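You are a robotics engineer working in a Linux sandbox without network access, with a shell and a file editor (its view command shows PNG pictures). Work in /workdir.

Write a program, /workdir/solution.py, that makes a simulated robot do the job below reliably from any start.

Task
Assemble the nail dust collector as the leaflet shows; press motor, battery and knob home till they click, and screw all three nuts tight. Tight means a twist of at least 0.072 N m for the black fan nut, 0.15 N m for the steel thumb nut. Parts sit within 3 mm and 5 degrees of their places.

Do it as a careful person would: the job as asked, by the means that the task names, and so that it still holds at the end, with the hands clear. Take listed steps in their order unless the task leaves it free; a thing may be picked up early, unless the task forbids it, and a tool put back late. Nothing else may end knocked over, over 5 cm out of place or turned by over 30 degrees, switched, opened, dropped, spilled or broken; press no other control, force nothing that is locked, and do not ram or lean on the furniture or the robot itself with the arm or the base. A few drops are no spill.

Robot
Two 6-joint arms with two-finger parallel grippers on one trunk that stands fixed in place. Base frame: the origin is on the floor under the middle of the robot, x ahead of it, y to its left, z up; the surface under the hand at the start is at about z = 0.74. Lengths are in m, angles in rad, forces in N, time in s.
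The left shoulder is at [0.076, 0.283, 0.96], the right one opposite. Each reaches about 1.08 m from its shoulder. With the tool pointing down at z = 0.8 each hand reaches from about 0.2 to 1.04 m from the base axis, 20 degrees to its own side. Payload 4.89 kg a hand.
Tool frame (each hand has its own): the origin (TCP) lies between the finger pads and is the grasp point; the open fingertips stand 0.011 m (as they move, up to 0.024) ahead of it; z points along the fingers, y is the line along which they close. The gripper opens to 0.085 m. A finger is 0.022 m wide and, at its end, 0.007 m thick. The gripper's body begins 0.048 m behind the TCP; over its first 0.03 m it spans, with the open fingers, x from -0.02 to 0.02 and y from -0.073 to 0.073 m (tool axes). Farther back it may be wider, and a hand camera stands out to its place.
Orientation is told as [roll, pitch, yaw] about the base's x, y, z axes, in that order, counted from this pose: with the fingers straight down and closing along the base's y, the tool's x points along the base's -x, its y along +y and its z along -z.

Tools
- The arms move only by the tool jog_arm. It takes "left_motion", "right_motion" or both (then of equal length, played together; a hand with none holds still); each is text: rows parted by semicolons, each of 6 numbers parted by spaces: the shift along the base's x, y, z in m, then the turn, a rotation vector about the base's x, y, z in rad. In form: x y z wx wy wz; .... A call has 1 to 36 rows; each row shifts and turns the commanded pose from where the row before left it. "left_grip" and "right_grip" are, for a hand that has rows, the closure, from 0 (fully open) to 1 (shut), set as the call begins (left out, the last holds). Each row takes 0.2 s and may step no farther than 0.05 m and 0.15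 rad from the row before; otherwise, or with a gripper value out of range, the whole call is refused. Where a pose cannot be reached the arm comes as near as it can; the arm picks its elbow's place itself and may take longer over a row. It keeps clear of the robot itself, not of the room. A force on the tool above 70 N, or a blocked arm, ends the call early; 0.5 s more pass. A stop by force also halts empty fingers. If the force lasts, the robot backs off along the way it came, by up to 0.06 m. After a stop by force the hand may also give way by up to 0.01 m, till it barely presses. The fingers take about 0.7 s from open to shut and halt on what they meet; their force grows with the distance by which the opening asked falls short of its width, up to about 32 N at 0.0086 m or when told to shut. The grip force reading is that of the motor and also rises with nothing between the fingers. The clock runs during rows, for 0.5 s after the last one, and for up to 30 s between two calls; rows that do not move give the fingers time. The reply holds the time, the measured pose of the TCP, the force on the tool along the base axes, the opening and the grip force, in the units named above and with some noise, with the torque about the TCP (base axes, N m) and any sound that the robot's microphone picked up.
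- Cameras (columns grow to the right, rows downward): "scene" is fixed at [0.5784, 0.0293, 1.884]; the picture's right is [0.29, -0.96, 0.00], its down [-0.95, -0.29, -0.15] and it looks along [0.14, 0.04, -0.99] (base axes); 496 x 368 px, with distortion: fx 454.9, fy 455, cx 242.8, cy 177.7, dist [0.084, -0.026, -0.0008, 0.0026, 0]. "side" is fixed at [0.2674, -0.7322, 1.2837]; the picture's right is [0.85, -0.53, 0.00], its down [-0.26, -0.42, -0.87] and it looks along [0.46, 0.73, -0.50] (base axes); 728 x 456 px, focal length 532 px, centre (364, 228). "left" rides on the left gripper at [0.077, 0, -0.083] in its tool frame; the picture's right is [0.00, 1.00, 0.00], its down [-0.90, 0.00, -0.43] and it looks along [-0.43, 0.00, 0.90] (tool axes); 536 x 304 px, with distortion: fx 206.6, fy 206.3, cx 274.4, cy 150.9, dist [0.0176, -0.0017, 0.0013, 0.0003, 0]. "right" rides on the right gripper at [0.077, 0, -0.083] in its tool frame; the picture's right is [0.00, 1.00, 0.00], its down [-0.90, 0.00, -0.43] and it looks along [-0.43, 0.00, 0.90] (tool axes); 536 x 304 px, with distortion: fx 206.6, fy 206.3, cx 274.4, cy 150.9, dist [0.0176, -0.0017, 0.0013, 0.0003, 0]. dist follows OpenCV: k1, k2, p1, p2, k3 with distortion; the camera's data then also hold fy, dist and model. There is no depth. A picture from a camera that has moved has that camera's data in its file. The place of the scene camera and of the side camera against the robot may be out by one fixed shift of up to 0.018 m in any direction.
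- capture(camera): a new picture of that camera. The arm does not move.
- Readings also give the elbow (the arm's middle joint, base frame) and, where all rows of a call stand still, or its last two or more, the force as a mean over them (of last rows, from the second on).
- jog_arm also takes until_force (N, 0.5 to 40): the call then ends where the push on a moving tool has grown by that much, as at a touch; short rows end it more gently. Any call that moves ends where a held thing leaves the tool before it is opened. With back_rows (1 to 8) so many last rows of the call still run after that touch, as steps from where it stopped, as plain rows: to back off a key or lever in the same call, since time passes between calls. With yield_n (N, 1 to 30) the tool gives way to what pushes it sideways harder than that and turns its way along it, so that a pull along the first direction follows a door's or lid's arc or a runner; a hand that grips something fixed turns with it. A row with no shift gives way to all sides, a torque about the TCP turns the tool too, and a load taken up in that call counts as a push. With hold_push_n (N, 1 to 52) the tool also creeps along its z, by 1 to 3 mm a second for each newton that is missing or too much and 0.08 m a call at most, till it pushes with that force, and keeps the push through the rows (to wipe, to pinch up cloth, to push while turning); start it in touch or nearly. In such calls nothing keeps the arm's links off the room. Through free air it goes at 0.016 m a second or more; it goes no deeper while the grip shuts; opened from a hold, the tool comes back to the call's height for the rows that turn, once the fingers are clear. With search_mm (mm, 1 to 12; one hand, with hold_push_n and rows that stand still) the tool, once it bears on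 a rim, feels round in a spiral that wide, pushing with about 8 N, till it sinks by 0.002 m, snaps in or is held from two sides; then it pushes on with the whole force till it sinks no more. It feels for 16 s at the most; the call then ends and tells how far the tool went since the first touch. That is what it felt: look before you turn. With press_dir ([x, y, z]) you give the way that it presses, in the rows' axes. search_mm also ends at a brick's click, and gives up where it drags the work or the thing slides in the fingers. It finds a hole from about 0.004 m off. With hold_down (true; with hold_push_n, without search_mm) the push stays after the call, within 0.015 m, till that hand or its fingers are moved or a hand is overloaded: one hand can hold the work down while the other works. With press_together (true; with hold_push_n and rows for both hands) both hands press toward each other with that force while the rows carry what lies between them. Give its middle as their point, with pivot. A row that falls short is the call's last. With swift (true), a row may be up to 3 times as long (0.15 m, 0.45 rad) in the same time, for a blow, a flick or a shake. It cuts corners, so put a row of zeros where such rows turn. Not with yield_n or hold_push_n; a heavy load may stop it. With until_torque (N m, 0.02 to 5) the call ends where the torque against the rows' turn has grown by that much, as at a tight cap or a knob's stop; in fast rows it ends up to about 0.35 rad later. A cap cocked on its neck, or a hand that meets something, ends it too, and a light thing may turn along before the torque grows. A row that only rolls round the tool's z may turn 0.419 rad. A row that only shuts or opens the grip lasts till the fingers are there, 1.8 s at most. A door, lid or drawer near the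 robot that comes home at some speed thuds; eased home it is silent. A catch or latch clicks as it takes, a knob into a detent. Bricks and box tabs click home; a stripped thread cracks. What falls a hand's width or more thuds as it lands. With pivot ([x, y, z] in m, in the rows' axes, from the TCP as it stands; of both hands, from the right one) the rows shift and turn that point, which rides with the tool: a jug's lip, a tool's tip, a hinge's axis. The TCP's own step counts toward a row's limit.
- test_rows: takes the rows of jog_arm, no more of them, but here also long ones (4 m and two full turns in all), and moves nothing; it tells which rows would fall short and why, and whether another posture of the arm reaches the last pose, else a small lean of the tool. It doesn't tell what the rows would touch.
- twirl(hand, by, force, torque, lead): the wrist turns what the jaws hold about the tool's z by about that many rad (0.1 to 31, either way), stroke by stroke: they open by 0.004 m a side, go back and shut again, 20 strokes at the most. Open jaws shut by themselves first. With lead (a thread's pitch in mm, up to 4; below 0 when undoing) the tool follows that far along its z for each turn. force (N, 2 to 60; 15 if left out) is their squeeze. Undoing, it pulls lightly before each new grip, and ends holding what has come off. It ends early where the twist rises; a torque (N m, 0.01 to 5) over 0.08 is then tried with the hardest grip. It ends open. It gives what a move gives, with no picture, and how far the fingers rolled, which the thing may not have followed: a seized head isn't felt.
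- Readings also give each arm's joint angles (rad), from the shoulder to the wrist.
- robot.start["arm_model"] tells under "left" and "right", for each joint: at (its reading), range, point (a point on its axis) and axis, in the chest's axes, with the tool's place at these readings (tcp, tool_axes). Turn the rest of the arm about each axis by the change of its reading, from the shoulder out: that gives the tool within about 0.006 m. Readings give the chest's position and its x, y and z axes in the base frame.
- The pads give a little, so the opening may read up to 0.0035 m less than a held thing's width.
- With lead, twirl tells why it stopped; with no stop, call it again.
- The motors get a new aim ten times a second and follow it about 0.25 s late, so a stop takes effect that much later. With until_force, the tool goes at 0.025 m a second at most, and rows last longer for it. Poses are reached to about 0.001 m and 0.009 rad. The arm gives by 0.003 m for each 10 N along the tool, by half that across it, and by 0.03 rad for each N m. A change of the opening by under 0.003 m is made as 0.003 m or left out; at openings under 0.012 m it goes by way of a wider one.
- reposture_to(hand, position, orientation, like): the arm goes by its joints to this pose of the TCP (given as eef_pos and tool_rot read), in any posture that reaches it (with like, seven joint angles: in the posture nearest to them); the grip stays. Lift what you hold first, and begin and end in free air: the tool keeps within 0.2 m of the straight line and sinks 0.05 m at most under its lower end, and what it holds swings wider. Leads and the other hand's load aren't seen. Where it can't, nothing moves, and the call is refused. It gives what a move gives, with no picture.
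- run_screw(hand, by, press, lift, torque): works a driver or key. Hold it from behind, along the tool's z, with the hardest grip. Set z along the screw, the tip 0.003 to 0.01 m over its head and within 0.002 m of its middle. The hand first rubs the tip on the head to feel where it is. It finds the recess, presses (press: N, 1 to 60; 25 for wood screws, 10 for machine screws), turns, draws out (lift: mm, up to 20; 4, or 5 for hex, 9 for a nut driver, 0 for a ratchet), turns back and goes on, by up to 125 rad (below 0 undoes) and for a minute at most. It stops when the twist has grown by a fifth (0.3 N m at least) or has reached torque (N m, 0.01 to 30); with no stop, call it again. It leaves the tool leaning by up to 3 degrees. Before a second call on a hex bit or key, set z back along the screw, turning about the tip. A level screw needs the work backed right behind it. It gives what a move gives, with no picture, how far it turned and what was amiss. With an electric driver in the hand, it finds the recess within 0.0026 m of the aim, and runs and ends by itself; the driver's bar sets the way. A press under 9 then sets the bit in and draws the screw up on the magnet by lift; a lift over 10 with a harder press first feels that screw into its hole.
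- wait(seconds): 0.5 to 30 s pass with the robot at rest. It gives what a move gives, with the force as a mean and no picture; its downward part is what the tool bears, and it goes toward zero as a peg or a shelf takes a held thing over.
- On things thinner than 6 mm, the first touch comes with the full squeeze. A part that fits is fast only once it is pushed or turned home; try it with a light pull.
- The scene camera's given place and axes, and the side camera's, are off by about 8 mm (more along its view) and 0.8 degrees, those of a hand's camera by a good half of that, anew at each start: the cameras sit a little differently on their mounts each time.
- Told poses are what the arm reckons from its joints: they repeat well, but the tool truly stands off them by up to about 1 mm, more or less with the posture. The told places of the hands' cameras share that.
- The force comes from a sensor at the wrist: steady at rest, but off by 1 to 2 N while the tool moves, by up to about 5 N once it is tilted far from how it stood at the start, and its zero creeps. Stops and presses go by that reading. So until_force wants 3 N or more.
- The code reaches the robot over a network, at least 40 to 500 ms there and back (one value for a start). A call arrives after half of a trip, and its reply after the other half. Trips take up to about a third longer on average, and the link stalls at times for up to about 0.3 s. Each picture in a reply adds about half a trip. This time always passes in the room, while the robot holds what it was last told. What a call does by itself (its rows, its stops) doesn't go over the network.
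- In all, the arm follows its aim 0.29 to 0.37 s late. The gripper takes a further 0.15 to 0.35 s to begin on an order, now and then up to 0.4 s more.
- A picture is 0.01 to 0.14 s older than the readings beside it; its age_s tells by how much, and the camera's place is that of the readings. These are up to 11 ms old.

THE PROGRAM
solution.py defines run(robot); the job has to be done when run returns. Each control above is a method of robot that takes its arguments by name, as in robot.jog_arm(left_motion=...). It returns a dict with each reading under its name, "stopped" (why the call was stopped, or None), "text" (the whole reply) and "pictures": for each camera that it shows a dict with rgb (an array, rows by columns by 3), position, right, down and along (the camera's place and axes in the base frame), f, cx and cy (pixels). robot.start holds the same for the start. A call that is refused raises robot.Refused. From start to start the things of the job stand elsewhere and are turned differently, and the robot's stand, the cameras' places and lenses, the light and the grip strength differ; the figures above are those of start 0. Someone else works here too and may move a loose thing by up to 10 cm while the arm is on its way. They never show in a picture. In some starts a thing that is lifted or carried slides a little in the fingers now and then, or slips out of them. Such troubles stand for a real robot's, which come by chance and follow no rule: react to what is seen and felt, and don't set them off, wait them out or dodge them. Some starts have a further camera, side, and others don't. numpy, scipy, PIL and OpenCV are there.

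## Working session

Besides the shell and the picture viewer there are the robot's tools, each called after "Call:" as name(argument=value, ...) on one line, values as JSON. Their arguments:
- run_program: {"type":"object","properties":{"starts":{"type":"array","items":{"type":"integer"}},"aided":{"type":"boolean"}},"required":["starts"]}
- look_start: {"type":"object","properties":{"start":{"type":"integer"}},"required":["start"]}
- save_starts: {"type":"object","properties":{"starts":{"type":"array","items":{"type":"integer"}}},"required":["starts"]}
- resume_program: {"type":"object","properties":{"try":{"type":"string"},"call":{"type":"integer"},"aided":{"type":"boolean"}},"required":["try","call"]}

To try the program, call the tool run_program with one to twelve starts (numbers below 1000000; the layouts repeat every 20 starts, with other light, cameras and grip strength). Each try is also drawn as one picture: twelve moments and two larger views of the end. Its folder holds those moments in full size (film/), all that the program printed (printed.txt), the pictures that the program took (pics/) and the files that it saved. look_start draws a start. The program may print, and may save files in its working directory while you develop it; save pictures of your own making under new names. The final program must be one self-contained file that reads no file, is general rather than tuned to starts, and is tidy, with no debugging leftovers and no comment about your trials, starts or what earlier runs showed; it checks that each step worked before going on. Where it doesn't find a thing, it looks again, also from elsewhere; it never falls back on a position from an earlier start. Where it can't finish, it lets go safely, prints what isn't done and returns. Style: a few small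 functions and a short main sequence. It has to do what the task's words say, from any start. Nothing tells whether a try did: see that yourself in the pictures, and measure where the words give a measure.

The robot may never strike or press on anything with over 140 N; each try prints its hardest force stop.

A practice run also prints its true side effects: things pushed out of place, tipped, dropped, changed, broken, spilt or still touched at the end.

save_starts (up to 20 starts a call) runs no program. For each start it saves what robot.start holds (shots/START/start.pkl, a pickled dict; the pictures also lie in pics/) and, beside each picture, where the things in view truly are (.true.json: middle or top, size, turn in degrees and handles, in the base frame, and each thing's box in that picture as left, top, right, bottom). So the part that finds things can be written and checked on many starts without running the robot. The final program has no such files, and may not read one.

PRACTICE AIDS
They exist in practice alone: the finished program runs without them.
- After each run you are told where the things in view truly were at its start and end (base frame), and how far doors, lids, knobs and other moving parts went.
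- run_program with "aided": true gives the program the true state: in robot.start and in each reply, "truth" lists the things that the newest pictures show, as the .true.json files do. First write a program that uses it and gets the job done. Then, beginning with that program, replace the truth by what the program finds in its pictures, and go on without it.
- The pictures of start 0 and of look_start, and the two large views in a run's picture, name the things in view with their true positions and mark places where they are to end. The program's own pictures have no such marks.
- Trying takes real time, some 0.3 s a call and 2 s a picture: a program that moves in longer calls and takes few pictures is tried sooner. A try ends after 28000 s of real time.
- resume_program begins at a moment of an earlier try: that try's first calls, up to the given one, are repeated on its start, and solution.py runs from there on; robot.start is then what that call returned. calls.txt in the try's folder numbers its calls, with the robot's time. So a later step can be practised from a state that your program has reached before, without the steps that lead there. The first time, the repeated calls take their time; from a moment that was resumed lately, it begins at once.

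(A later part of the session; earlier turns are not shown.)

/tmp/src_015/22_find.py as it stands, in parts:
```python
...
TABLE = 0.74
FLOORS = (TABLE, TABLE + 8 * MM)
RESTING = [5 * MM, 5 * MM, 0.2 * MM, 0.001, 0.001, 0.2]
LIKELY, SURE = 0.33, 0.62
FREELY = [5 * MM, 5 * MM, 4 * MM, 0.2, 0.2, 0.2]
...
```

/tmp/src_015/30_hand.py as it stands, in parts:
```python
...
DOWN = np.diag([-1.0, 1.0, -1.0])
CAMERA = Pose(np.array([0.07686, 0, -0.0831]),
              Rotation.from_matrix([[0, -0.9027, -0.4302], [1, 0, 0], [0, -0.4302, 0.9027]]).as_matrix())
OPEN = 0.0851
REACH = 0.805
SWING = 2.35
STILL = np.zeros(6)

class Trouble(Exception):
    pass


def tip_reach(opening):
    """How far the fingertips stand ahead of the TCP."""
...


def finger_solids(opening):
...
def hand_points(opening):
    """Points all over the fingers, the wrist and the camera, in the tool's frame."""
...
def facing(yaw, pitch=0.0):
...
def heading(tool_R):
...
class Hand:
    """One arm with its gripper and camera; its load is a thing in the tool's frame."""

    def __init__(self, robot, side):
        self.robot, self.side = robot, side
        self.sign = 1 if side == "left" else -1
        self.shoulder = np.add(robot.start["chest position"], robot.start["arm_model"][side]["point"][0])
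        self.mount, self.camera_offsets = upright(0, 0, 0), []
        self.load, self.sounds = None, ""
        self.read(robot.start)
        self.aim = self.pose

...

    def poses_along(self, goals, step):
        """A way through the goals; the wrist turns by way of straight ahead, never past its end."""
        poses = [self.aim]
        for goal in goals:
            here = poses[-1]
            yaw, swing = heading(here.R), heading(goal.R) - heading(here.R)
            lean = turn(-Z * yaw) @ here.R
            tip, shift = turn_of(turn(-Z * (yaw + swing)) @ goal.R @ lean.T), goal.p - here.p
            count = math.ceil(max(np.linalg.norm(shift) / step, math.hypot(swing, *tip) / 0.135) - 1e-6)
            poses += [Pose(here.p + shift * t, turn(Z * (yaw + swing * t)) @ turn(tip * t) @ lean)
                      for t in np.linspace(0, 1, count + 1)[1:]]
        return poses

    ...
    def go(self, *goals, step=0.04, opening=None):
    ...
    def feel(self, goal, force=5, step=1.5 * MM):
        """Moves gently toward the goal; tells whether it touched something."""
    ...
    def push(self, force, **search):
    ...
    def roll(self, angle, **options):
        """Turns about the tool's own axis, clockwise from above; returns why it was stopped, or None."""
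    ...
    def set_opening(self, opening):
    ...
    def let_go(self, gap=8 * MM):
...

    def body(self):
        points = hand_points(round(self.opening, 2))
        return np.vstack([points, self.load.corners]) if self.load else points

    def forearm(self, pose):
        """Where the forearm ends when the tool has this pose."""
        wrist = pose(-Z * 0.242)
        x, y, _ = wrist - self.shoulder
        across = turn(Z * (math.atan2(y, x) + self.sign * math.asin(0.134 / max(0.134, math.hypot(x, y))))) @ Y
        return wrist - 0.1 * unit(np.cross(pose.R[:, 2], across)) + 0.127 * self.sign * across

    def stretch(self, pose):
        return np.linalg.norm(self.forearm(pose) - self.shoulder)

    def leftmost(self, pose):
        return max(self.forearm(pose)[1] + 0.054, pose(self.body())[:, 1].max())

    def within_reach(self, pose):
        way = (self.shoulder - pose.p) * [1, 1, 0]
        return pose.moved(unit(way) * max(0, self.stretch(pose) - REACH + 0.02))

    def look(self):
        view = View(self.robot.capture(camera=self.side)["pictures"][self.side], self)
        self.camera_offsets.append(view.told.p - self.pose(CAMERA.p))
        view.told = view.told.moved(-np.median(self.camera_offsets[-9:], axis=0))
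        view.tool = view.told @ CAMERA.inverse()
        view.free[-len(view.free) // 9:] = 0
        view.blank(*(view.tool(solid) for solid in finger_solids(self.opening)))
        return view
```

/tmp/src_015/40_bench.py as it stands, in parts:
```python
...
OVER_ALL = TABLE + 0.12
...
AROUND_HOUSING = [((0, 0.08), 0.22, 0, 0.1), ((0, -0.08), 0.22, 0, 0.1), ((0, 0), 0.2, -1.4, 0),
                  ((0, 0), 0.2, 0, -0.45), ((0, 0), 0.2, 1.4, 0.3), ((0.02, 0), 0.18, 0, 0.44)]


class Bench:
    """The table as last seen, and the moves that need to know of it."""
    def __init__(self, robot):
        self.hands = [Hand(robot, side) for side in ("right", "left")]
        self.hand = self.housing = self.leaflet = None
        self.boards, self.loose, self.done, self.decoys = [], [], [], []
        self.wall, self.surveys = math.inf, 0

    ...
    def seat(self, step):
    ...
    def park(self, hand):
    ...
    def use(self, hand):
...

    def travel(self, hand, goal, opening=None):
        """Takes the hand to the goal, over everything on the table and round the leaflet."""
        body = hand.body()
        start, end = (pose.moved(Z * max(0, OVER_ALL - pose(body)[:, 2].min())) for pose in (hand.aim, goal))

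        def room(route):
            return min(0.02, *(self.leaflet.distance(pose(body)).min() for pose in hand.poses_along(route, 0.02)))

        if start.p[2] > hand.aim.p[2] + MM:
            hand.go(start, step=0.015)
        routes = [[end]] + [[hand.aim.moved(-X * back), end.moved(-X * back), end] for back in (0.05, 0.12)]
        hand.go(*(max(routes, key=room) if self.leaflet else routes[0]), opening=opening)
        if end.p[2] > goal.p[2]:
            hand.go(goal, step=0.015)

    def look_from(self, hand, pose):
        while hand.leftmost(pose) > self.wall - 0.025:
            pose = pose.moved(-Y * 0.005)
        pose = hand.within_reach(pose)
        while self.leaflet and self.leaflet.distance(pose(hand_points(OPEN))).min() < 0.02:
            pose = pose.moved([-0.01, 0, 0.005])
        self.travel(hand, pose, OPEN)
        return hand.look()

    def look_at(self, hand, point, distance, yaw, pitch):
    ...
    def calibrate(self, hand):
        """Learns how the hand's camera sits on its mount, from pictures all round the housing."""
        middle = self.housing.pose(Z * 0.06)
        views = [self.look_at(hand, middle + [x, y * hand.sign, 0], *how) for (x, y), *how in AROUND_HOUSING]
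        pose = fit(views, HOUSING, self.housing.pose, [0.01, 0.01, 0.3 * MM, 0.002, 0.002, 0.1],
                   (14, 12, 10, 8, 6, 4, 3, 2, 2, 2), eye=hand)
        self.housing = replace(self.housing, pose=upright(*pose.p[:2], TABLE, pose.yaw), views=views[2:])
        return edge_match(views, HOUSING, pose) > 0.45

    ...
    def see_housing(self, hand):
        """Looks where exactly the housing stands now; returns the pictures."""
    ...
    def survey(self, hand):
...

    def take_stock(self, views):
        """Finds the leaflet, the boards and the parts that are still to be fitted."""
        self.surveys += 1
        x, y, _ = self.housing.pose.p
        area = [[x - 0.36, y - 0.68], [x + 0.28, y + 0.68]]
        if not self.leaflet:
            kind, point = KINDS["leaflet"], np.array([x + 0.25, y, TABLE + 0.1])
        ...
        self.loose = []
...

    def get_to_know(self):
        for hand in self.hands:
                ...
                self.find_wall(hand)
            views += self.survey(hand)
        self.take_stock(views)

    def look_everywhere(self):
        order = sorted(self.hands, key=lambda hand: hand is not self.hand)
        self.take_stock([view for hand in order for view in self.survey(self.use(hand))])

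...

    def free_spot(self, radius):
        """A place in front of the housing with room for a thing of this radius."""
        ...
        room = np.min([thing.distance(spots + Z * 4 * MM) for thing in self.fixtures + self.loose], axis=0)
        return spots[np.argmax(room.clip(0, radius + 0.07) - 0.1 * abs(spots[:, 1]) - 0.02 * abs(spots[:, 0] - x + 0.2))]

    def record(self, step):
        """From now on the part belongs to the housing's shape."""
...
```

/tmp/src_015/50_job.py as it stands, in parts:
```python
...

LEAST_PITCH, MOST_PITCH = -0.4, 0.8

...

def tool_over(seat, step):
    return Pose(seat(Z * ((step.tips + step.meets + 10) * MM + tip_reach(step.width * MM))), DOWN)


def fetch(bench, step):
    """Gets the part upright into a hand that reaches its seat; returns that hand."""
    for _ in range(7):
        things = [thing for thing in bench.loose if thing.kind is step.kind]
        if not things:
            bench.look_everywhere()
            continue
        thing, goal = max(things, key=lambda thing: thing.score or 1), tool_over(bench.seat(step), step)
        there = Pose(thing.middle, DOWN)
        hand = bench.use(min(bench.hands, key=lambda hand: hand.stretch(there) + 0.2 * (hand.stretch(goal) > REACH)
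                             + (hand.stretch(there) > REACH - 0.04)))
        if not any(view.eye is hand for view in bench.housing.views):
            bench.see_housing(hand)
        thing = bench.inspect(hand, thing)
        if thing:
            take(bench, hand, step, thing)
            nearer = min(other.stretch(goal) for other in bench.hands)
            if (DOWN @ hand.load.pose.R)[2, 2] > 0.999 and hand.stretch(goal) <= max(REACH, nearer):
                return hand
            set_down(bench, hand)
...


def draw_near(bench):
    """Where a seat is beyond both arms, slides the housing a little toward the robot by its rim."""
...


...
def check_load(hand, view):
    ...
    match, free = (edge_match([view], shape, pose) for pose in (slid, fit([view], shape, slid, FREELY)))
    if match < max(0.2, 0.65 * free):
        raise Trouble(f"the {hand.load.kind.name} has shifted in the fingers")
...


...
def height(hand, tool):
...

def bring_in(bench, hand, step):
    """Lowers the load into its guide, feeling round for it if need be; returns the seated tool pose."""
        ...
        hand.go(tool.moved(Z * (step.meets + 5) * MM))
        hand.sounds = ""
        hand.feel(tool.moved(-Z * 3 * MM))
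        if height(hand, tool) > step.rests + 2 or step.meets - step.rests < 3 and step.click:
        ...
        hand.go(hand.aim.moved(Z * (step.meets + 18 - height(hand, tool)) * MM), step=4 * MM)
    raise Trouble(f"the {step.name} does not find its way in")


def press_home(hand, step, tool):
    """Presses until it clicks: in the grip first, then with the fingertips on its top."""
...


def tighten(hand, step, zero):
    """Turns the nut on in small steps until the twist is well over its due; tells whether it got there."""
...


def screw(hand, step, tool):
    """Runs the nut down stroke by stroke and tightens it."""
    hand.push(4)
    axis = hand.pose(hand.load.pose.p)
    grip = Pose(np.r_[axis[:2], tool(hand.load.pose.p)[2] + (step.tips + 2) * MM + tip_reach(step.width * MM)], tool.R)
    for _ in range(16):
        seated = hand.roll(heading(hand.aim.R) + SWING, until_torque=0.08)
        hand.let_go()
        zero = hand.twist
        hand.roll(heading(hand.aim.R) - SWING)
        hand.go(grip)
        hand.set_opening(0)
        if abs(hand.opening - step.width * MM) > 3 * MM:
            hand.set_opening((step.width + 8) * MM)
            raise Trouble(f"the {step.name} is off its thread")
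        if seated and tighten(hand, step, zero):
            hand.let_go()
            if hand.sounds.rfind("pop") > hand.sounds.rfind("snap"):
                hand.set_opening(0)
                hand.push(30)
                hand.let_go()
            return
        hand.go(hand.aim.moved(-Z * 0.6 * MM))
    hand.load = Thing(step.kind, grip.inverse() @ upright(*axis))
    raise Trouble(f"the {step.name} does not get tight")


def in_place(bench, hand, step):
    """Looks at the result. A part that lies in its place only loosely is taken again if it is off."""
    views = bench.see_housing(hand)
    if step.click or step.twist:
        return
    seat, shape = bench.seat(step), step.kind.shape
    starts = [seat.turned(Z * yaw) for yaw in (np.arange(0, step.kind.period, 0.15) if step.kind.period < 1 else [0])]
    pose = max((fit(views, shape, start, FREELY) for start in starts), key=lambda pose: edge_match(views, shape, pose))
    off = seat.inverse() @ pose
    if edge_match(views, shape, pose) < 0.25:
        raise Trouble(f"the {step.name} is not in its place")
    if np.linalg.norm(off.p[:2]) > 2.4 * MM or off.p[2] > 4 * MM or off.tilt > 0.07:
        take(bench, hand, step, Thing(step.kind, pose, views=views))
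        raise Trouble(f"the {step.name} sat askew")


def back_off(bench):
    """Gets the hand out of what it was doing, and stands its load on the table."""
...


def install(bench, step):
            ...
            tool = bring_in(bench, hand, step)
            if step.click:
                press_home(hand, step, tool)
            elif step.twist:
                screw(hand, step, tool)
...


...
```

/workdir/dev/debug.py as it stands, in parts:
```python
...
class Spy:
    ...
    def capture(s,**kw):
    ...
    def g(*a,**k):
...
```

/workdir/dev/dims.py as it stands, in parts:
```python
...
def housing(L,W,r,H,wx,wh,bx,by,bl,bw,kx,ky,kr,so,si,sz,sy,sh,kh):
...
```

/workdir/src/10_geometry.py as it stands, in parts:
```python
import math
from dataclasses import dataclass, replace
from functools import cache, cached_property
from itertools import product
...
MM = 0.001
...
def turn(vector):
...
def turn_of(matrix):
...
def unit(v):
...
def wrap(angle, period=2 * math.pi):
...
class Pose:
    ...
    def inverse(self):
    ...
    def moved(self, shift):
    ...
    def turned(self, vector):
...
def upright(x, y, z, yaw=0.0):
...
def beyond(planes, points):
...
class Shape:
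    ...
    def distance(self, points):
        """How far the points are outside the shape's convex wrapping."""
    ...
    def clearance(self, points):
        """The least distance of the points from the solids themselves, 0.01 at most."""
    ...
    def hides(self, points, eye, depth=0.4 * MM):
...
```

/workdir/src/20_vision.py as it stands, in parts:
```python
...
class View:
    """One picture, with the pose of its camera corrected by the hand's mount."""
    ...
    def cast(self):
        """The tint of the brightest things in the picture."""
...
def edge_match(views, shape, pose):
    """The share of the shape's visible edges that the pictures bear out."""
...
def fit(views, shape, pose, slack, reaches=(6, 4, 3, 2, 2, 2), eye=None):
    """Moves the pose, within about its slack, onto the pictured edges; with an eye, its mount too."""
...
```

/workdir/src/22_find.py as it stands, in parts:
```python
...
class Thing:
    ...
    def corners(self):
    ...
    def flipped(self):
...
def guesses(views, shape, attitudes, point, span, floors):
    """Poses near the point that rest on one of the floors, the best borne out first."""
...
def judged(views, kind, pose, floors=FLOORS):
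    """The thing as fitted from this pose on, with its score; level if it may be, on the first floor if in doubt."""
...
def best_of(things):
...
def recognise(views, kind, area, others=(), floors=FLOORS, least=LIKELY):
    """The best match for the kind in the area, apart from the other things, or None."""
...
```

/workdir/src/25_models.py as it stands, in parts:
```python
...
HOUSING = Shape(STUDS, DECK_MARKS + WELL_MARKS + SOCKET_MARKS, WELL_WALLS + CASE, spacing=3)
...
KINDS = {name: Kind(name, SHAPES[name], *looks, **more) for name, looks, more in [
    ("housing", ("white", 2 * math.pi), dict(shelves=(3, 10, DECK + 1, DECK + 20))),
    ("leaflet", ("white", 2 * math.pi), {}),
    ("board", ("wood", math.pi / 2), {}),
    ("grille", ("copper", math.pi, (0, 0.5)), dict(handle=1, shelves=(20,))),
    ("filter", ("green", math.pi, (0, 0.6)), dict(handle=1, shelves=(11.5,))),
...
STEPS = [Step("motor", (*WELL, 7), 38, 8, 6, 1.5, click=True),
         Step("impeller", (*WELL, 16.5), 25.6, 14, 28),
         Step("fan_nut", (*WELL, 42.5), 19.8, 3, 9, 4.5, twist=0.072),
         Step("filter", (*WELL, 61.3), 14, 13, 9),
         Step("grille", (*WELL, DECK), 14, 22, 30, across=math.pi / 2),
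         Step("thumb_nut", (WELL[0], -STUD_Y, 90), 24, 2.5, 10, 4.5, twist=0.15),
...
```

```bash
cd /workdir && python3 - <<'E'
def sub(f,a,b):
    s=open(f).read(); assert s.count(a)==1,(f,a,s.count(a)); open(f,'w').write(s.replace(a,b))
def between(f,a,b,new):
    s=open(f).read(); i=s.index(a); j=s.index(b,i) if b else len(s); open(f,'w').write(s[:i]+new+s[j:])
h='src/30_hand.py'
sub('src/10_geometry.py',"import math\n","import math\nimport re\n")
sub(h,'''class Trouble(Exception):
    pass
''','''class Trouble(Exception):
    def __init__(self, why, dropped=None):
        super().__init__(why)
        self.dropped = dropped
''')
between(h,'    def __init__(self, robot, side):','    def poses_along','''    def __init__(self, robot, side, sounds):
        self.robot, self.side, self.sounds = robot, side, sounds
        self.sign = 1 if side == "left" else -1
        self.shoulder = np.add(robot.start["chest position"], robot.start["arm_model"][side]["point"][0])
        self.mount, self.white, self.camera_offsets, self.casts = upright(0, 0, 0), None, [], []
        self.load = None
        self.read(robot.start)
        self.aim = self.pose

    def call(self, control, **arguments):
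        try:
            reply = control(**arguments)
        except self.robot.Refused as refusal:
            raise Trouble(refusal)
        self.sounds.extend(re.findall("snap|pop", str(reply.get("heard"))))
        return reply

    def read(self, reply):
        rot = Rotation.from_euler("xyz", reply[self.side + "_tool_rot"]).as_matrix()
        self.pose = Pose(np.array(reply[self.side + "_eef_pos"], float), rot @ DOWN)
        self.opening = reply[self.side + "_grip_width"]
        self.twist = reply[self.side + "_wrist_torque"][2]

    def jog(self, rows, opening=None, **options):
        """Plays the rows; returns why they were stopped, or None."""
        if opening is not None:
            options[self.side + "_grip"] = float(np.clip(1 - opening / OPEN, 0, 1))
        options[self.side + "_motion"] = "; ".join(" ".join(f"{v:.5f}" for v in row) for row in rows)
        reply = self.call(self.robot.jog_arm, **options)
        self.read(reply)
        for row in rows:
            self.aim = self.aim.moved(row[:3]).turned(row[3:])
        trust = 1.0 if reply["stopped"] or "hold_push_n" in options else 0.4 * (not np.any(rows[-1]))
        self.aim = self.aim.moved(trust * (self.pose.p - self.aim.p)).turned(
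            trust * turn_of(self.pose.R @ self.aim.R.T))
        if self.load and (self.opening < 8 * MM or "left the tool" in str(reply["stopped"])):
            load = self.let_go(16 * MM)
            raise Trouble(f"the {load.kind.name} slipped out", Thing(load.kind, self.pose @ load.pose))
        return reply["stopped"]

''')
between(h,'    def body(self):','    def within_reach','''    def body(self):
        """Points all over the hand and its load, in the tool's frame."""
        points = hand_points(round(self.opening, 2))
        return np.vstack([points, self.load.corners, self.load.pose(self.load.kind.shape.points)]) if self.load else points

    def bearing(self, pose):
        """The way in which the arm points when the tool has this pose."""
        x, y, _ = pose(-Z * WRIST) - self.shoulder
        return math.atan2(y, x) + self.sign * math.asin(0.134 / max(0.134, math.hypot(x, y)))

    def joints(self, pose):
        """The wrist's three joints when the tool has this pose; the forearm ends at the last."""
        across = turn(Z * self.bearing(pose)) @ Y
        return np.cumsum([pose(-Z * WRIST), -0.1 * unit(np.cross(pose.R[:, 2], across)), 0.127 * self.sign * across], 0)

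    def stretch(self, pose):
        return np.linalg.norm(self.joints(pose)[-1] - self.shoulder)

    def leftmost(self, pose):
        return max(self.joints(pose)[-1, 1] + 0.054, pose(self.body())[:, 1].max())

''')
sub(h,'REACH = 0.805\n','WRIST, REACH = 0.242, 0.805\n')
sub(h,'View(self.robot.capture(camera=self.side)["pictures"]','View(self.call(self.robot.capture, camera=self.side)["pictures"]')
sub(h,'''finger_solids(self.opening)))
        return view
''','''finger_solids(self.opening)))
        self.casts.append(view.cast())
        self.white = np.median(self.casts[:9], axis=0)
        return view
''')

b='src/40_bench.py'
sub(b,'''                  ((0, 0), 0.2, 0, -0.45), ((0, 0), 0.2, 1.4, 0.3), ((0.02, 0), 0.18, 0, 0.44)]
''','''                  ((0, 0), 0.2, 0, -0.45), ((0, 0), 0.2, 1.4, 0.3), ((0.02, 0), 0.18, 0, 0.44)]
AROUND_PART = [(0.9, -0.25), (-0.9, -0.25), (0, 0.25), (1.4, 0.15), (-1.4, 0.15), (0, 0.6),
               (2.0, -0.1), (-2.0, -0.1), (0.2, -0.15), (0.7, 0.4), (-0.7, 0.4)]
''')
sub(b,'''        self.hands = [Hand(robot, side) for side in ("right", "left")]
''','''        sounds = []
        self.hands = [Hand(robot, side, sounds) for side in ("right", "left")]
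''')
sub(b,"self.boards, self.loose, self.done, self.decoys = [], [], [], []","self.boards, self.loose, self.done, self.decoys, self.fumbles = [], [], [], [], []")
between(b,'    def travel(self','    def look_from','''    def rise(self, points):
        """How far the points have to go up, or may come down, to pass just over what is near them."""
        shortfall = TABLE - points[:, 2].min()
        for thing in [self.housing, *self.boards, *self.loose]:
            near = beyond(ConvexHull(thing.corners[:, :2]).equations, points[:, :2]) < 0.025
            shortfall = max(shortfall, thing.corners[:, 2].max() - points[near, 2].min(initial=math.inf))
        return shortfall + 0.015

    def way(self, hand, corners):
        """Poses along the corners: an empty hand goes over everything, a load no higher than it must."""
        body, poses = hand.body(), hand.poses_along(corners, 0.02 if hand.load else 0.035)
        needed = [pose.p[2] + (self.rise(pose(body)) if hand.load else max(0, OVER_ALL - pose(body)[:, 2].min()))
                  for pose in poses]
        heights = np.minimum(np.maximum.accumulate(needed), np.maximum.accumulate(needed[::-1])[::-1])
        return [pose.moved(Z * (z - pose.p[2])) for pose, z in zip(poses, heights)]

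    def travel(self, hand, goal, opening=None):
        """Takes the hand to the goal by a short and low way that keeps clear of the leaflet."""
        def price(way):
            room = np.array([self.leaflet.distance(pose(hand.body())).min() for pose in way])
            return 1000 * (0.02 - room).clip(0).sum() + sum(pose.p[2] - TABLE for pose in way)

        ways = [self.way(hand, [hand.aim.moved(-X * back), goal.moved(-X * back), goal]) for back in (0, 0.05, 0.12)]
        way = min(ways, key=price) if self.leaflet else ways[0]
        if way[0].p[2] > hand.aim.p[2] + MM:
            hand.go(way[0], step=0.015)
        hand.go(*way[1:], step=0.025 if hand.load else 0.045, opening=opening)
        if abs(way[-1].p[2] - goal.p[2]) > MM:
            hand.go(goal, step=0.015)

''')
sub(b,'''self.housing.pose, [0.01, 0.01, 0.3 * MM, 0.002, 0.002, 0.1],
                   (14, 12, 10, 8, 6, 4, 3, 2, 2, 2), eye=hand)''','''self.housing.pose, ON_TABLE, (14, 12, 10, 8, 6, 4, 3, 2, 2, 2), eye=hand)''')
sub(b,"edge_match(views, HOUSING, pose) > 0.45","edge_match(views, HOUSING, pose) > 0.4")
between(b,'    def take_stock','    def get_to_know','''    def find_leaflet(self, views):
        kind, point = KINDS["leaflet"], self.housing.pose.p + [0.25, 0, 0.1]
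        near = sorted(views, key=lambda view: np.linalg.norm(view.tool.p - point))[:4]
        facing_us = [turn(Z * (yaw - math.pi / 2)) for yaw in np.arange(-0.3, 0.31, 0.02)]
        poses = [fit(near, kind.shape, pose, ON_TABLE, (9, 7, 5, 4, 3, 2, 2))
                 for pose in guesses(near, kind.shape, facing_us, point, 0.16, [TABLE])[:3]]
        self.leaflet = best_of(Thing(kind, pose, edge_match(near, kind.shape, pose)) for pose in poses)

    def find_boards(self, views):
        for side in (-0.68, 0.68):
            half = self.housing.pose.p[:2] + np.sort([[-0.36, 0], [0.28, side]], axis=0)
            self.boards += filter(None, [recognise(views, KINDS["board"], half, floors=[TABLE])])

    def known_besides(self, kind):
        return [self.leaflet, *self.loose, *(decoy for decoy in self.decoys[-2:] if decoy.kind is kind)]

    def take_stock(self, views):
        """Finds the parts that are still to be fitted."""
        self.loose, self.surveys = [], self.surveys + 1
        area = self.housing.pose.p[:2] + [[-0.36, -0.68], [0.28, 0.68]]
        for step in sorted(STEPS[len(self.done):], key=lambda step: list(KINDS).index(step.name)):
            others = [self.housing, *self.known_besides(step.kind)]
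            self.loose += filter(None, [recognise(views, step.kind, area, others, least=0.22)])

''')
sub(b,'''            views += self.survey(hand)
        self.take_stock(views)
''','''            views += self.survey(hand)
        self.find_leaflet(views)
        self.find_boards(views)
        self.take_stock(views)
''')
between(b,'    def look_everywhere','    def free_spot','''    def whereabouts(self, kind):
        """The likeliest place of such a part; where the table shows none, it may lie on the housing."""
        if all(thing.kind is not kind for thing in self.loose):
            order = sorted(self.hands, key=lambda hand: hand is not self.hand)
            self.take_stock([view for hand in order for view in self.survey(self.use(hand))])
        things = [thing for thing in self.loose if thing.kind is kind]
        if not things:
            self.decoys = []
        return max(things, key=lambda thing: thing.score or 1, default=Thing(kind, self.housing.pose))

    def forget(self, thing):
        self.loose = [other for other in self.loose if other is not thing]

    def look_round(self, hand, place, skip):
        """Three pictures of the place, from sides where the housing doesn't hide it."""
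        for z in (0.015, 0.045, 0.11):
            point = np.r_[place, TABLE + z]
            sides = [how for how in AROUND_PART if not self.housing.hides(point, point - facing(*how) @ CAMERA.R[:, 2])]
            if len(sides) > 2:
                break
        return [self.look_at(hand, point, 0.23, *sides[(3 * skip + i) % len(sides)]) for i in range(3)]

    def search(self, views, thing):
        """The thing where it was or near there: on the table, or else on or in something that stands there."""
        kind, place, others = thing.kind, np.r_[thing.middle[:2], TABLE + 4 * MM], self.known_besides(thing.kind)
        floors = FLOORS if any(board.distance(place[None]) < 0 for board in self.boards) else FLOORS[::-1]
        found = judged(views, kind, thing.pose, floors)
        searches = [(place[:2] + [[-0.15], [0.15]], [self.housing, *others], floors, LIKELY)]
        others += [Thing(kind, self.seat(step)) for step in self.done if step.kind is kind]
        for host in (self.housing, *self.loose):
            searches += [([host.corners.min(0), host.corners.max(0)], [other for other in others if other is not host],
                          [host.pose.p[2] + shelf * MM], 0.45)
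                         for shelf in host.kind.shelves if host.distance(place[None]) < 0.05]
        for search in searches:
            if found.score < SURE:
                found = best_of(filter(None, [found, recognise(views, kind, *search)]))
        turned_over = kind.two_faced and not thing.score and found.pose.R[:, 2] @ thing.pose.R[:, 2] < -0.1
        return found.flipped() if turned_over else found

    def inspect(self, hand, thing):
        """Looks at a loose thing from close by; returns it as it lies now, or None."""
        self.forget(thing)
        misses = len(self.fumbles)
        for _ in range(4):
            seen = self.search(self.look_round(hand, thing.middle[:2], misses), thing)
            if seen.score < LIKELY:
                misses += 1
            elif math.dist(seen.middle[:2], thing.middle[:2]) > 0.03:
                thing = replace(seen, score=thing.score)
            else:
                self.loose.append(seen)
                return seen
        self.decoys += [thing] * bool(thing.score)
        return None

    def fumbled(self, thing, tool, why):
        """Notes a grasp that failed; after three, the thing is taken to be something else."""
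        self.fumbles.append(tool)
        if len(self.fumbles) % 3 == 0:
            self.forget(thing)
            self.decoys.append(thing)
        return Trouble(f"the {thing.kind.name} {why}")

''')
sub(b,"0.02 * abs(spots[:, 0] - x + 0.2))]","0.02 * abs(spots[:, 0] - x + 0.21))]")

j='src/50_job.py'
between(j,'LEAST_PITCH, MOST','def tool_over','''LEAST_PITCH, MOST_PITCH = -0.55, 0.85


@dataclass
class Grasp:
    price: float
    tool: Pose
    width: float
    square: bool = False    # the part is then held as for fitting
    opening: float = OPEN


def righting(lean):
    """The wrist's pitch that stands a load upright, or as nearly as may be."""
    return np.clip(-lean, LEAST_PITCH, MOST_PITCH)


def square_grasps(step, pose):
    period, width, up = step.kind.period, step.width * MM, pose.R[:, 2]
    if pose.tilt < (0.55 if period else 0.1):
        for angle, higher in product(np.arange(0, 6.2, period or math.pi / 12), (0, 3, 6.5)):
            y = pose.R @ turn(Z * (step.across + angle)) @ X
            tcp = pose(Z * ((step.tips + higher) * MM + tip_reach(width)))
            yield Grasp(3 * higher, Pose(tcp, np.c_[np.cross(up, y), y, -up]), width, square=True)


def slanted_grasps(kind, pose):
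    """Grasps for a part that lies askew or in a cramped place, and has to be set down again first."""
    handle, up = kind.shape.solids[kind.handle], pose.R[:, 2]
    centre = pose((handle.min(0) + handle.max(0)) / 2)
    for angle in np.arange(0, 6.2, kind.period / 2 or math.pi / 12):
        across = turn(Z * angle) @ X
        y, width = pose.R @ across, np.ptp(handle @ across)
        yaw = math.atan2(-y[0], y[1])
        for pitch in np.linspace(LEAST_PITCH, MOST_PITCH, 8) if abs(y[2]) < 0.3 and width < 0.07 else ():
            R, lean = facing(yaw, pitch), wrap(math.atan2(up @ turn(Z * yaw) @ X, up[2]) - pitch)
            price = 25 + 40 * abs(y[2]) + 5 * (pitch ** 2 + righting(lean) ** 2)
            price += 120 * max(0, abs(lean + righting(lean)) - 0.25)
            for depth, aside in product((6, 3, 0), (0, -4, 4, -8, 8)):
                tcp = centre + R @ [aside * MM, 0, depth * MM - tip_reach(width)]
                yield Grasp(price + 3 * (6 - depth) + 0.2 * aside ** 2, Pose(tcp, R), width)


def leaning(bench, hand, grasp):
    """The grasp itself and, near the wall or the end of the arm's reach, the same with the wrist leaning back."""
    yield grasp
    tool, tips = grasp.tool, grasp.tool(Z * (tip_reach(grasp.width) - 3 * MM))
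    for axis, cramped in ((X, hand.leftmost(tool) > bench.wall - 0.015), (-Y, hand.stretch(tool) > REACH)):
        for lean in (0.1, 0.2, 0.35, 0.55) if cramped else ():
            leant = Pose(tips + turn(axis * lean) @ (tool.p - tips), turn(axis * lean) @ tool.R)
            yield Grasp(grasp.price + 20 + 30 * lean + 250 * abs(leant.R[2, 1] - tool.R[2, 1]), leant, grasp.width)


def strain(bench, hand, tool):
    """A price for how near the pose is to the arm's limits and to the wall."""
    yaw = heading(tool.R)
    return (abs(yaw) + 200 * (hand.stretch(tool) > REACH) + 30 * max(0, 10 - (bench.wall - hand.leftmost(tool)) / MM)
            + 1000 * (abs(yaw) > SWING + 0.2 or abs(yaw - hand.bearing(tool)) > 2.9))


def crowding(hand, tool, opening, obstacles):
    """A price for how near the hand comes to the obstacles on its way to the pose."""
    points = np.vstack([tool(hand_points(opening)), hand.joints(tool) - Z * 0.07])
    points = np.vstack([points - tool.R[:, 2] * back for back in (0, 0.02, 0.045)])
    room = np.array([obstacle.clearance(points) for obstacle in obstacles]) / MM
    return (0.15 * (10 - room) ** 2 + 100 * (1.2 - room).clip(0)).sum()


def priced(bench, hand, thing, grasp, limit):
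    """The grasp with a wide and with a narrow opening, at its whole price, if that may be under the limit."""
    tool, shut = grasp.tool, grasp.tool(hand_points(round(grasp.width, 3)))
    price = grasp.price + strain(bench, hand, tool) + 100 * max(0, 1.2 - (shut[:, 2].min() - TABLE) / MM)
    price += sum(40 for failed in bench.fumbles
                 if math.dist(failed.p, tool.p) < 5 * MM and np.linalg.norm(turn_of(failed.R.T @ tool.R)) < 0.5)
    obstacles = [other for other in bench.fixtures + bench.loose
                 if other is not thing and other.distance(tool.p[None]) < 0.25]
    for gap, extra in ((16 * MM, 0), (8 * MM, 4)) if price < limit else ():
        opening = round(min(grasp.width + gap, OPEN), 3)
        extra += 100 * max(0, 0.5 - thing.clearance(tool(hand_points(opening))) / MM)
        yield replace(grasp, price=price + extra + crowding(hand, tool, opening, obstacles), opening=opening)


def best_grasp(bench, hand, step, thing):
    best = Grasp(math.inf, None, 0)
    for grasp in sorted([*square_grasps(step, thing.pose), *slanted_grasps(step.kind, thing.pose)], key=lambda g: g.price):
        for way in leaning(bench, hand, grasp) if grasp.price < best.price else ():
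            best = min([best, *priced(bench, hand, thing, way, best.price)], key=lambda g: g.price)
    if best.price > 1000:
        raise bench.fumbled(thing, hand.aim, "lies where the fingers can't get at it")
    return best


def take(bench, hand, step, thing):
    """Grips the part, after a last look from just above it; tells whether it is held as for fitting."""
    shape, grasp = thing.kind.shape, best_grasp(bench, hand, step, thing)
    tool, level = grasp.tool, abs(thing.pose.R[2, 2]) > 0.999999
    bench.travel(hand, tool.moved(-tool.R[:, 2] * 0.045), grasp.opening)
    view = hand.look()
    pose = fit([*thing.views, view], shape, thing.pose, RESTING if level else FREELY, (3, 2, 2))
    if edge_match([view], shape, pose) < 0.2:
        raise bench.fumbled(thing, tool, "is not where it was")
    shift = (pose(shape.middle) - thing.middle) * [1, 1, not level]
    tool = tool.moved(shift)
    hand.go(tool.moved(-tool.R[:, 2] * 0.035))
    if hand.feel(tool, force=6, step=4 * MM):
        raise bench.fumbled(thing, tool, "can't be reached: the fingers met something")
    hand.go(tool)
    hand.set_opening(0)
    if abs(hand.opening - grasp.width) > 4 * MM:
        hand.set_opening(grasp.opening)
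        raise bench.fumbled(thing, tool, "was missed")
    middle, R = tool.R.T @ (thing.middle + shift - hand.pose.p) * [1, 0, 1], tool.R.T @ thing.pose.R
    R = turn(np.cross(R[:, 2], unit(R[:, 2] * [1, 0, 1]))) @ R
    hand.load, bench.fumbles = Thing(thing.kind, Pose(middle - R @ shape.middle, R)), []
    bench.forget(thing)
    return grasp.square


def set_down(bench, hand):
    """Stands the load on a free spot, as upright as the wrist can make it."""
    load, opening = hand.load, round(min(hand.opening + 16 * MM, OPEN), 3)
    spot, up = bench.free_spot(load.kind.shape.radius), DOWN @ load.pose.R[:, 2]
    tools = [Pose(np.r_[(spot - R @ load.middle)[:2], TABLE - (hand.body() @ R[2]).min()], R)
             for R in (facing(yaw, righting(math.atan2(up[0], up[2]))) for yaw in np.linspace(-1.5, 1.5, 7))]
    tool = min(tools, key=lambda tool: strain(bench, hand, tool)
               + crowding(hand, tool, opening, bench.fixtures + bench.loose))
    bench.travel(hand, tool.moved(Z * 0.015))
    hand.feel(tool.moved(-Z * 3 * MM), force=4)
    hand.go(hand.aim.moved(Z * 0.5 * MM))
    hand.let_go(16 * MM)
    bench.loose.append(Thing(load.kind, tool @ load.pose))
    hand.go(hand.aim.moved(-tool.R[:, 2] * 0.04), step=0.01)


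''')
between(j,'def fetch(','def draw_near','''def fetch(bench, step):
    """Gets the part squarely into a hand that reaches its seat; returns that hand."""
    for _ in range(6):
        thing, goal = bench.whereabouts(step.kind), tool_over(bench.seat(step), step)
        there = Pose(thing.middle, DOWN)
        hand = bench.use(min(bench.hands, key=lambda hand: hand.stretch(there) + 0.2 * (hand.stretch(goal) > REACH)
                             + (hand.stretch(there) > REACH - 0.04)))
        if not any(view.eye is hand for view in bench.housing.views):
            bench.see_housing(hand)
        thing = bench.inspect(hand, thing)
        if thing:
            reaches = hand.stretch(goal) <= max(REACH, min(other.stretch(goal) for other in bench.hands))
            if take(bench, hand, step, thing) and reaches:
                return hand
            set_down(bench, hand)
    raise Trouble(f"the {step.name} was not found or could not be stood upright")


''')
sub(j,"if match < max(0.2, 0.65 * free):","if match < max(0.15, 0.45 * free):")
sub(j,'''def bring_in(''','''def misfit(hand, why):
    """The trouble with a load that won't go on; a two-faced one is then taken to be upside down."""
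    if hand.load.kind.two_faced:
        hand.load = hand.load.flipped()
    return Trouble(f"the {hand.load.kind.name} {why}")


def bring_in(''')
sub(j,'''        hand.sounds = ""
''','''        if step.click:
            hand.sounds.clear()
''')
sub(j,'''    raise Trouble(f"the {step.name} does not find its way in")''','''    raise misfit(hand, "does not find its way in")''')
between(j,'def press_home','def tighten','''def press_home(hand):
    for force in (30, 45):
        hand.push(force)
        if hand.sounds[-1:] == ["snap"]:
            hand.let_go()
            return
    raise misfit(hand, "does not click")


''')
between(j,'def screw(','def in_place','''def screw(hand, step, tool):
    """Runs the nut down stroke by stroke and tightens it. Bearing down on it keeps the motor in its catch."""
    if height(hand, tool) < 1.8:
        raise misfit(hand, "slides over the thread")
    axis = hand.pose(hand.load.pose.p)
    grip = Pose(np.r_[axis[:2], tool(hand.load.pose.p)[2] + (step.tips + 2.5) * MM + tip_reach(step.width * MM)], tool.R)
    for _ in range(18):
        hand.jog([np.r_[-Z * 3 * MM, 0, 0, 0]])
        seated = hand.roll(heading(hand.aim.R) + SWING, until_torque=0.08)
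        hand.let_go()
        hand.roll(heading(hand.aim.R) - SWING)
        hand.go(grip)
        zero = hand.rest_twist()
        hand.set_opening(0)
        if abs(hand.opening - step.width * MM) > 3 * MM:
            hand.set_opening((step.width + 8) * MM)
            raise Trouble(f"the {step.name} is off its thread", Thing(step.kind, upright(*axis)))
        if seated and tighten(hand, step, zero):
            hand.let_go()
            return
    if hand.feel(grip.moved(Z * 0.012), force=4):
        print(f"The {step.name} is on its thread but may not be tight.")
        hand.let_go()
        return
    hand.load = Thing(step.kind, grip.inverse() @ upright(*axis))
    raise misfit(hand, "does not take the thread")


def press_again(hand):
    """If the motor has been heard to leave its catch, presses it home again by the nut."""
    for force in (30, 45) if "pop" in hand.sounds else ():
        hand.set_opening(0)
        hand.push(force)
        hand.let_go()
        if hand.sounds[-1] == "snap":
            break
    hand.sounds.clear()


''')
between(j,'def back_off',None,'''def back_off(bench, trouble):
    """Gets the hand out of what it was doing, and stands its load on the table."""
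    hand, bench.housing.views = bench.hand, ()
    bench.loose += filter(None, [trouble.dropped])
    hand.jog([STILL] * 3)
    if hand.load:
        set_down(bench, hand)
    elif hand.aim.p[2] < OVER_ALL:
        hand.go(hand.aim.moved(-hand.aim.R[:, 2] * 0.02), step=5 * MM)


def install(bench, step):
    last = None
    for _ in range(12):
        try:
            if last:
                back_off(bench, last)
            hand = fetch(bench, step)
            tool = bring_in(bench, hand, step)
            if step.click:
                press_home(hand)
            elif step.twist:
                screw(hand, step, tool)
                press_again(hand)
            else:
                hand.let_go()
            in_place(bench, hand, step)
            return bench.record(step)
        except Trouble as trouble:
            last = trouble
    raise last


def finish(bench):
    """Lets go of anything still held and takes the hands away."""
    for hand in sorted(bench.hands, key=lambda hand: hand is not bench.hand) * 2:
        try:
            if hand.load:
                set_down(bench, hand)
            bench.park(hand)
        except Trouble as trouble:
            print(f"While clearing the {hand.side} hand: {trouble}.")


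def run(robot):
    bench = Bench(robot)
    try:
        bench.get_to_know()
        draw_near(bench)
        for step in STEPS:
            install(bench, step)
    except Exception as trouble:
        print(f"Stopped: {trouble}. Not fitted:", ", ".join(step.name for step in STEPS[len(bench.done):]))
    finish(bench)
''')
E
cat /tmp/o0 /tmp/o1
```

```text
0 21s 
2 9s 
4 8s 
6 15s 
8 25s pad err 1 s0.45 at [ 658.8 -400.5  762.4] t0 | knob err 1 s0.45 at [541.5 207.8 755.5] t0
10 8s 
12 9s 
14 9s 
16 15s 
18 8s 
battery 1.1s 20: 0.84 d1.2,1.3 t26/26 | 22: 0.94 d0.2,1.1 t0/0 | 24: 0.95 d0.9,1.1 t0/0 | 26: 0.81 d0.6,-0.0 t14/14 | 28: 0.69 d0.2,0.5 t10/10 | 30: 0.91 d0.6,1.1 t0/0 | 32: 0.80 d0.3,1.0 t14/14 | 34: 0.95 d0.4,1.1 t0/0 | 36: 0.92 d0.5,1.1 t0/0 | 38: 0.82 d0.1,1.2 t13/13
fan_nut 0.2s 20: 0.79/0.38 d0.3,0.1 t0/0 | 22: 0.73 d1.1,0.1 t0/0 | 24: 0.77 d0.4,0.1 t0/0 | 26: 0.77 d0.6,0.1 t0/0 | 28: 0.51 d0.5,0.1 t0/0 | 30: 0.77 d0.6,0.1 t0/0 | 32: 0.76 d0.3,0.1 t0/0 | 34: 0.81 d0.4,0.1 t0/0 | 36: 0.69 d0.8,0.1 t0/0 | 38: 0.79/0.33 d0.9,0.1 t0/0
filter 5.7s 20: 0.76 d0.5,-0.1 t5/5 | 22: 0.80 d1.2,-0.2 t0/0 | 24: 0.70 d0.5,-0.1 t5/5 | 26: 0.91 d0.4,-0.2 t0/0 | 28: 0.61 d0.5,-0.2 t0/0 | 30: 0.86 d0.5,-0.2 t0/0 | 32: 0.84 d0.3,-0.2 t0/0 | 34: 0.76 d0.3,-0.6 t6/6 | 36: 0.62 d0.9,-0.4 t7/6 | 38: 0.88 d0.6,-0.2 t0/0
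grille 29.7s 20: 0.66 d0.3,0.5 t0/0 | 22: 0.70 d0.8,0.5 t0/0 | 24: 0.69 d0.7,0.5 t0/0 | 26: 0.68 d0.3,0.5 t0/0 | 28: 0.53 d0.5,0.5 t0/0 | 30: 0.70 d0.3,0.5 t0/0 | 32: 0.71 d0.4,0.5 t0/0 | 34: 0.71 d0.4,0.5 t0/0 | 36: 0.65 d0.1,0.5 t0/0 | 38: 0.66 d0.2,0.5 t0/0
impeller 1.1s 20: 0.73 d0.3,-0.6 t0/0 | 22: 0.71 d1.0,-0.6 t0/0 | 24: 0.72 d0.6,-0.6 t0/0 | 26: 0.74 d0.6,-0.6 t0/0 | 28: 0.57 d0.8,-0.6 t0/0 | 30: 0.73 d0.6,-0.6 t0/0 | 32: 0.74 d0.4,-0.6 t0/0 | 34: 0.75 d0.2,-0.6 t0/0 | 36: 0.69 d1.1,-0.6 t0/0 | 38: 0.74 d0.7,-0.6 t0/0
knob 0.3s 20: 0.73 d0.3,-0.5 t0/0 | 22: 0.65 d1.4,-0.5 t0/0 | 24: 0.61 d0.6,-0.5 t0/0 | 26: 0.73 d0.6,-0.5 t0/0 | 28: 0.50 d1.5,-0.5 t0/0 | 30: 0.65 d0.7,-0.5 t0/0 | 32: 0.61 d0.4,-0.5 t0/0 | 34: 0.68 d0.2,-0.5 t0/0 | 36: 0.60 d0.8,-0.5 t0/0 | 38: 0.64 d0.5,-0.5 t0/0
motor 1.3s 20: 0.65 d0.2,-0.5 t0/0 | 22: 0.70 d1.1,-0.5 t0/0 | 24: 0.73 d0.6,-0.5 t0/0 | 26: 0.71 d0.6,-0.5 t0/0 | 28: 0.48 d1.2,-0.5 t0/0 | 30: 0.67 d0.5,-0.5 t0/0 | 32: 0.74 d0.2,-0.5 t0/0 | 34: 0.75 d0.6,-0.5 t0/0 | 36: 0.65 d0.8,-0.5 t0/0 | 38: 0.72 d0.5,-0.5 t0/0
pad 10.0s 20: 0.55 d0.5,0.4 t0/0 | 22: 0.57 d0.4,0.4 t0/0 | 24: 0.61 d1.0,0.4 t0/0 | 26: 0.58 d0.3,-0.4 t9/9 | 28: 0.51 d0.5,0.4 t0/0 | 30: 0.55 d1.0,-0.9 t11/10 | 32: 0.63 d0.7,-0.4 t13/13 | 34: 0.60/0.36 d0.4,0.4 t0/0 | 36: 0.58 d0.3,0.4 t0/0 | 38: 0.67/0.48 d0.4,0.4 t0/0
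thumb_nut 1.0s 20: 0.67 d0.4,0.7 t0/0 | 20: 0.52 d0.6,0.7 t0/0 | 22: 0.60 d0.7,-0.3 t0/0 | 22: 0.65 d1.0,-0.3 t0/0 | 24: 0.64 d1.0,0.7 t0/0 | 24: 0.56 d0.9,-0.3 t0/0 | 26: 0.65 d0.4,-0.3 t0/0 | 26: 0.67 d0.2,-0.3 t0/0 | 28: 0.51 d0.6,-0.3 t0/0 | 28: 0.48 d0.2,0.7 t0/0 | 30: 0.60 d0.8,-0.3 t0/0 | 30: 0.70 d0.8,0.7 t0/0 | 32: 0.68 d1.0,-0.3 t0/0 | 32: 0.73 d0.7,-0.1 t32/32 | 34: 0.58 d0.1,-0.3 t0/0 | 34: 0.65 d0.4,-0.3 t0/0 | 36: 0.72 d0.2,0.7 t0/0 | 36: 0.57 d0.2,-0.3 t0/0 | 38: 0.64 d0.5,-0.3 t0/0 | 38: 0.60 d0.3,-0.3 t0/0
1 21s 
3 10s 
5 10s 
7 13s pad err 2 s0.44 at [ 726.4 -442.3  758.7] t8
9 22s 
11 25s pad err 1 s0.41 at [ 641.8 -401.4  762.4] t0 | thumb_nut err 6 s0.35 at [ 508.8 -437.7  746.7] t0 true [[0.501, -0.233, 0.754], [0.509, -0.432, 0.753]]
13 16s 
15 17s 
17 19s 
19 17s 
battery 1.3s 21: 0.75 d0.5,0.3 t20/20 | 23: 0.76 d0.3,0.4 t9/9 | 25: 0.59 d2.4,-0.4 t87/90 | 27: 0.96 d0.7,1.1 t0/0 | 29: 0.81 d0.8,1.0 t8/9 | 31: 0.65 d1.1,1.1 t0/0 | 33: 0.92 d0.5,1.1 t0/0 | 35: 0.77/0.35 d1.1,0.2 t7/7 | 37: 0.88 d0.1,1.1 t0/0 | 39: 0.89/0.49 d0.5,1.1 t0/0
fan_nut 0.3s 21: 0.79 d0.5,0.1 t0/0 | 23: 0.76 d0.1,0.1 t0/0 | 25: 0.80 d0.4,0.1 t0/0 | 27: 0.78 d0.8,0.1 t0/0 | 29: 0.53/0.41 d0.8,-1.6 t22/35 | 31: 0.77 d0.4,0.1 t0/0 | 33: 0.76/0.43 d0.8,0.1 t0/0 | 35: 0.59/0.38 d1.0,-0.4 t86/90 | 37: 0.72 d0.4,0.1 t0/0 | 39: 0.77 d1.1,0.1 t0/0
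filter 7.7s 21: 0.69 d0.9,-0.1 t5/5 | 23: 0.79 d0.3,-0.2 t0/0 | 25: 0.87 d0.5,-0.2 t0/0 | 27: 0.71 d0.3,-0.2 t5/6 | 29: 0.70 d0.1,-0.8 t6/6 | 31: 0.81 d0.5,-0.2 t0/0 | 33: 0.87 d0.3,-0.2 t0/0 | 35: 0.84 d0.9,-0.2 t0/0 | 37: 0.75 d0.7,-0.2 t0/0 | 39: 0.69 d1.5,-0.4 t6/6
grille 26.9s 21: 0.72 d0.4,0.5 t0/0 | 23: 0.71 d0.7,0.5 t0/0 | 25: 0.71 d0.9,0.5 t0/0 | 27: 0.68 d0.4,0.5 t0/0 | 29: 0.66 d0.7,0.5 t0/0 | 31: 0.53 d0.6,0.5 t0/0 | 33: 0.68 d0.3,0.5 t0/0 | 35: 0.62 d0.8,0.5 t0/0 | 37: 0.75 d0.3,0.5 t0/0 | 39: 0.66 d0.5,0.5 t0/0
impeller 1.2s 21: 0.72 d0.4,-0.6 t0/0 | 23: 0.71 d0.2,-0.6 t0/0 | 25: 0.71 d0.4,-0.6 t0/0 | 27: 0.74 d0.9,-0.6 t0/0 | 29: 0.71 d0.1,-0.6 t0/0 | 31: 0.70 d1.1,-0.6 t0/0 | 33: 0.73 d0.4,-0.6 t0/0 | 35: 0.76 d1.1,-0.6 t0/0 | 37: 0.68 d0.6,-0.6 t0/0 | 39: 0.74 d1.6,-0.6 t0/0
knob 0.3s 21: 0.67 d0.4,-0.5 t0/0 | 23: 0.64 d0.1,-0.5 t32/36 | 25: 0.64 d0.2,-0.5 t0/0 | 27: 0.65 d1.2,-0.5 t0/0 | 29: 0.64 d0.5,-0.5 t0/0 | 31: 0.68 d0.5,-0.5 t0/0 | 33: 0.69 d0.4,-0.5 t0/0 | 35: 0.76 d1.2,-0.5 t0/0 | 37: 0.68 d0.7,-0.5 t0/0 | 39: 0.60 d1.1,-0.5 t0/0
motor 1.3s 21: 0.65 d0.3,-0.5 t0/0 | 23: 0.69/0.38 d0.3,-0.5 t0/0 | 25: 0.68 d0.3,-0.5 t0/0 | 27: 0.60 d0.7,-0.1 t16/16 | 29: 0.67 d0.2,-0.5 t0/0 | 31: 0.69 d0.4,-0.5 t0/0 | 33: 0.70 d0.5,-0.5 t0/0 | 35: 0.75 d1.0,-0.5 t0/0 | 37: 0.62 d0.4,-0.5 t0/0 | 39: 0.72 d1.2,-0.5 t0/0
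pad 9.9s 21: 0.67 d0.4,0.4 t0/0 | 23: 0.71 d0.6,0.4 t0/0 | 25: 0.62 d0.4,-0.3 t9/10 | 27: 0.51 d1.2,-1.3 t8/8 | 29: 0.61 d0.2,0.5 t10/10 | 31: 0.47 d0.6,0.4 t0/0 | 33: 0.57 d0.4,-0.5 t12/12 | 35: 0.54 d0.7,-0.7 t10/9 | 37: 0.64 d0.1,0.4 t0/0 | 39: 0.54 d0.6,-0.7 t12/10
thumb_nut 0.9s 21: 0.62 d0.3,0.7 t0/0 | 21: 0.58 d0.3,-0.3 t0/0 | 23: 0.75 d0.6,0.7 t0/0 | 23: 0.65 d0.7,-0.3 t0/0 | 25: 0.65/0.37 d0.8,-0.3 t0/0 | 25: 0.74 d0.9,-0.1 t26/26 | 27: 0.66 d0.8,0.7 t0/0 | 27: 0.73 d1.2,0.0 t27/26 | 29: 0.65 d0.7,0.7 t0/0 | 29: 0.69 d0.3,0.8 t26/27 | 31: 0.52 d1.2,0.7 t0/0 | 31: 0.40 d0.6,-1.0 t43/42 | 33: 0.57 d0.7,-0.3 t0/0 | 33: 0.61/0.34 d0.5,0.7 t0/0 | 35: 0.51 d0.5,-0.3 t34/33 | 35: 0.65 d1.2,0.7 t0/0 | 37: 0.69 d0.7,0.7 t0/0 | 37: 0.63 d0.2,-0.3 t0/0 | 39: 0.53 d0.7,-0.5 t34/33 | 39: 0.65 d0.4,-0.3 t0/0
```

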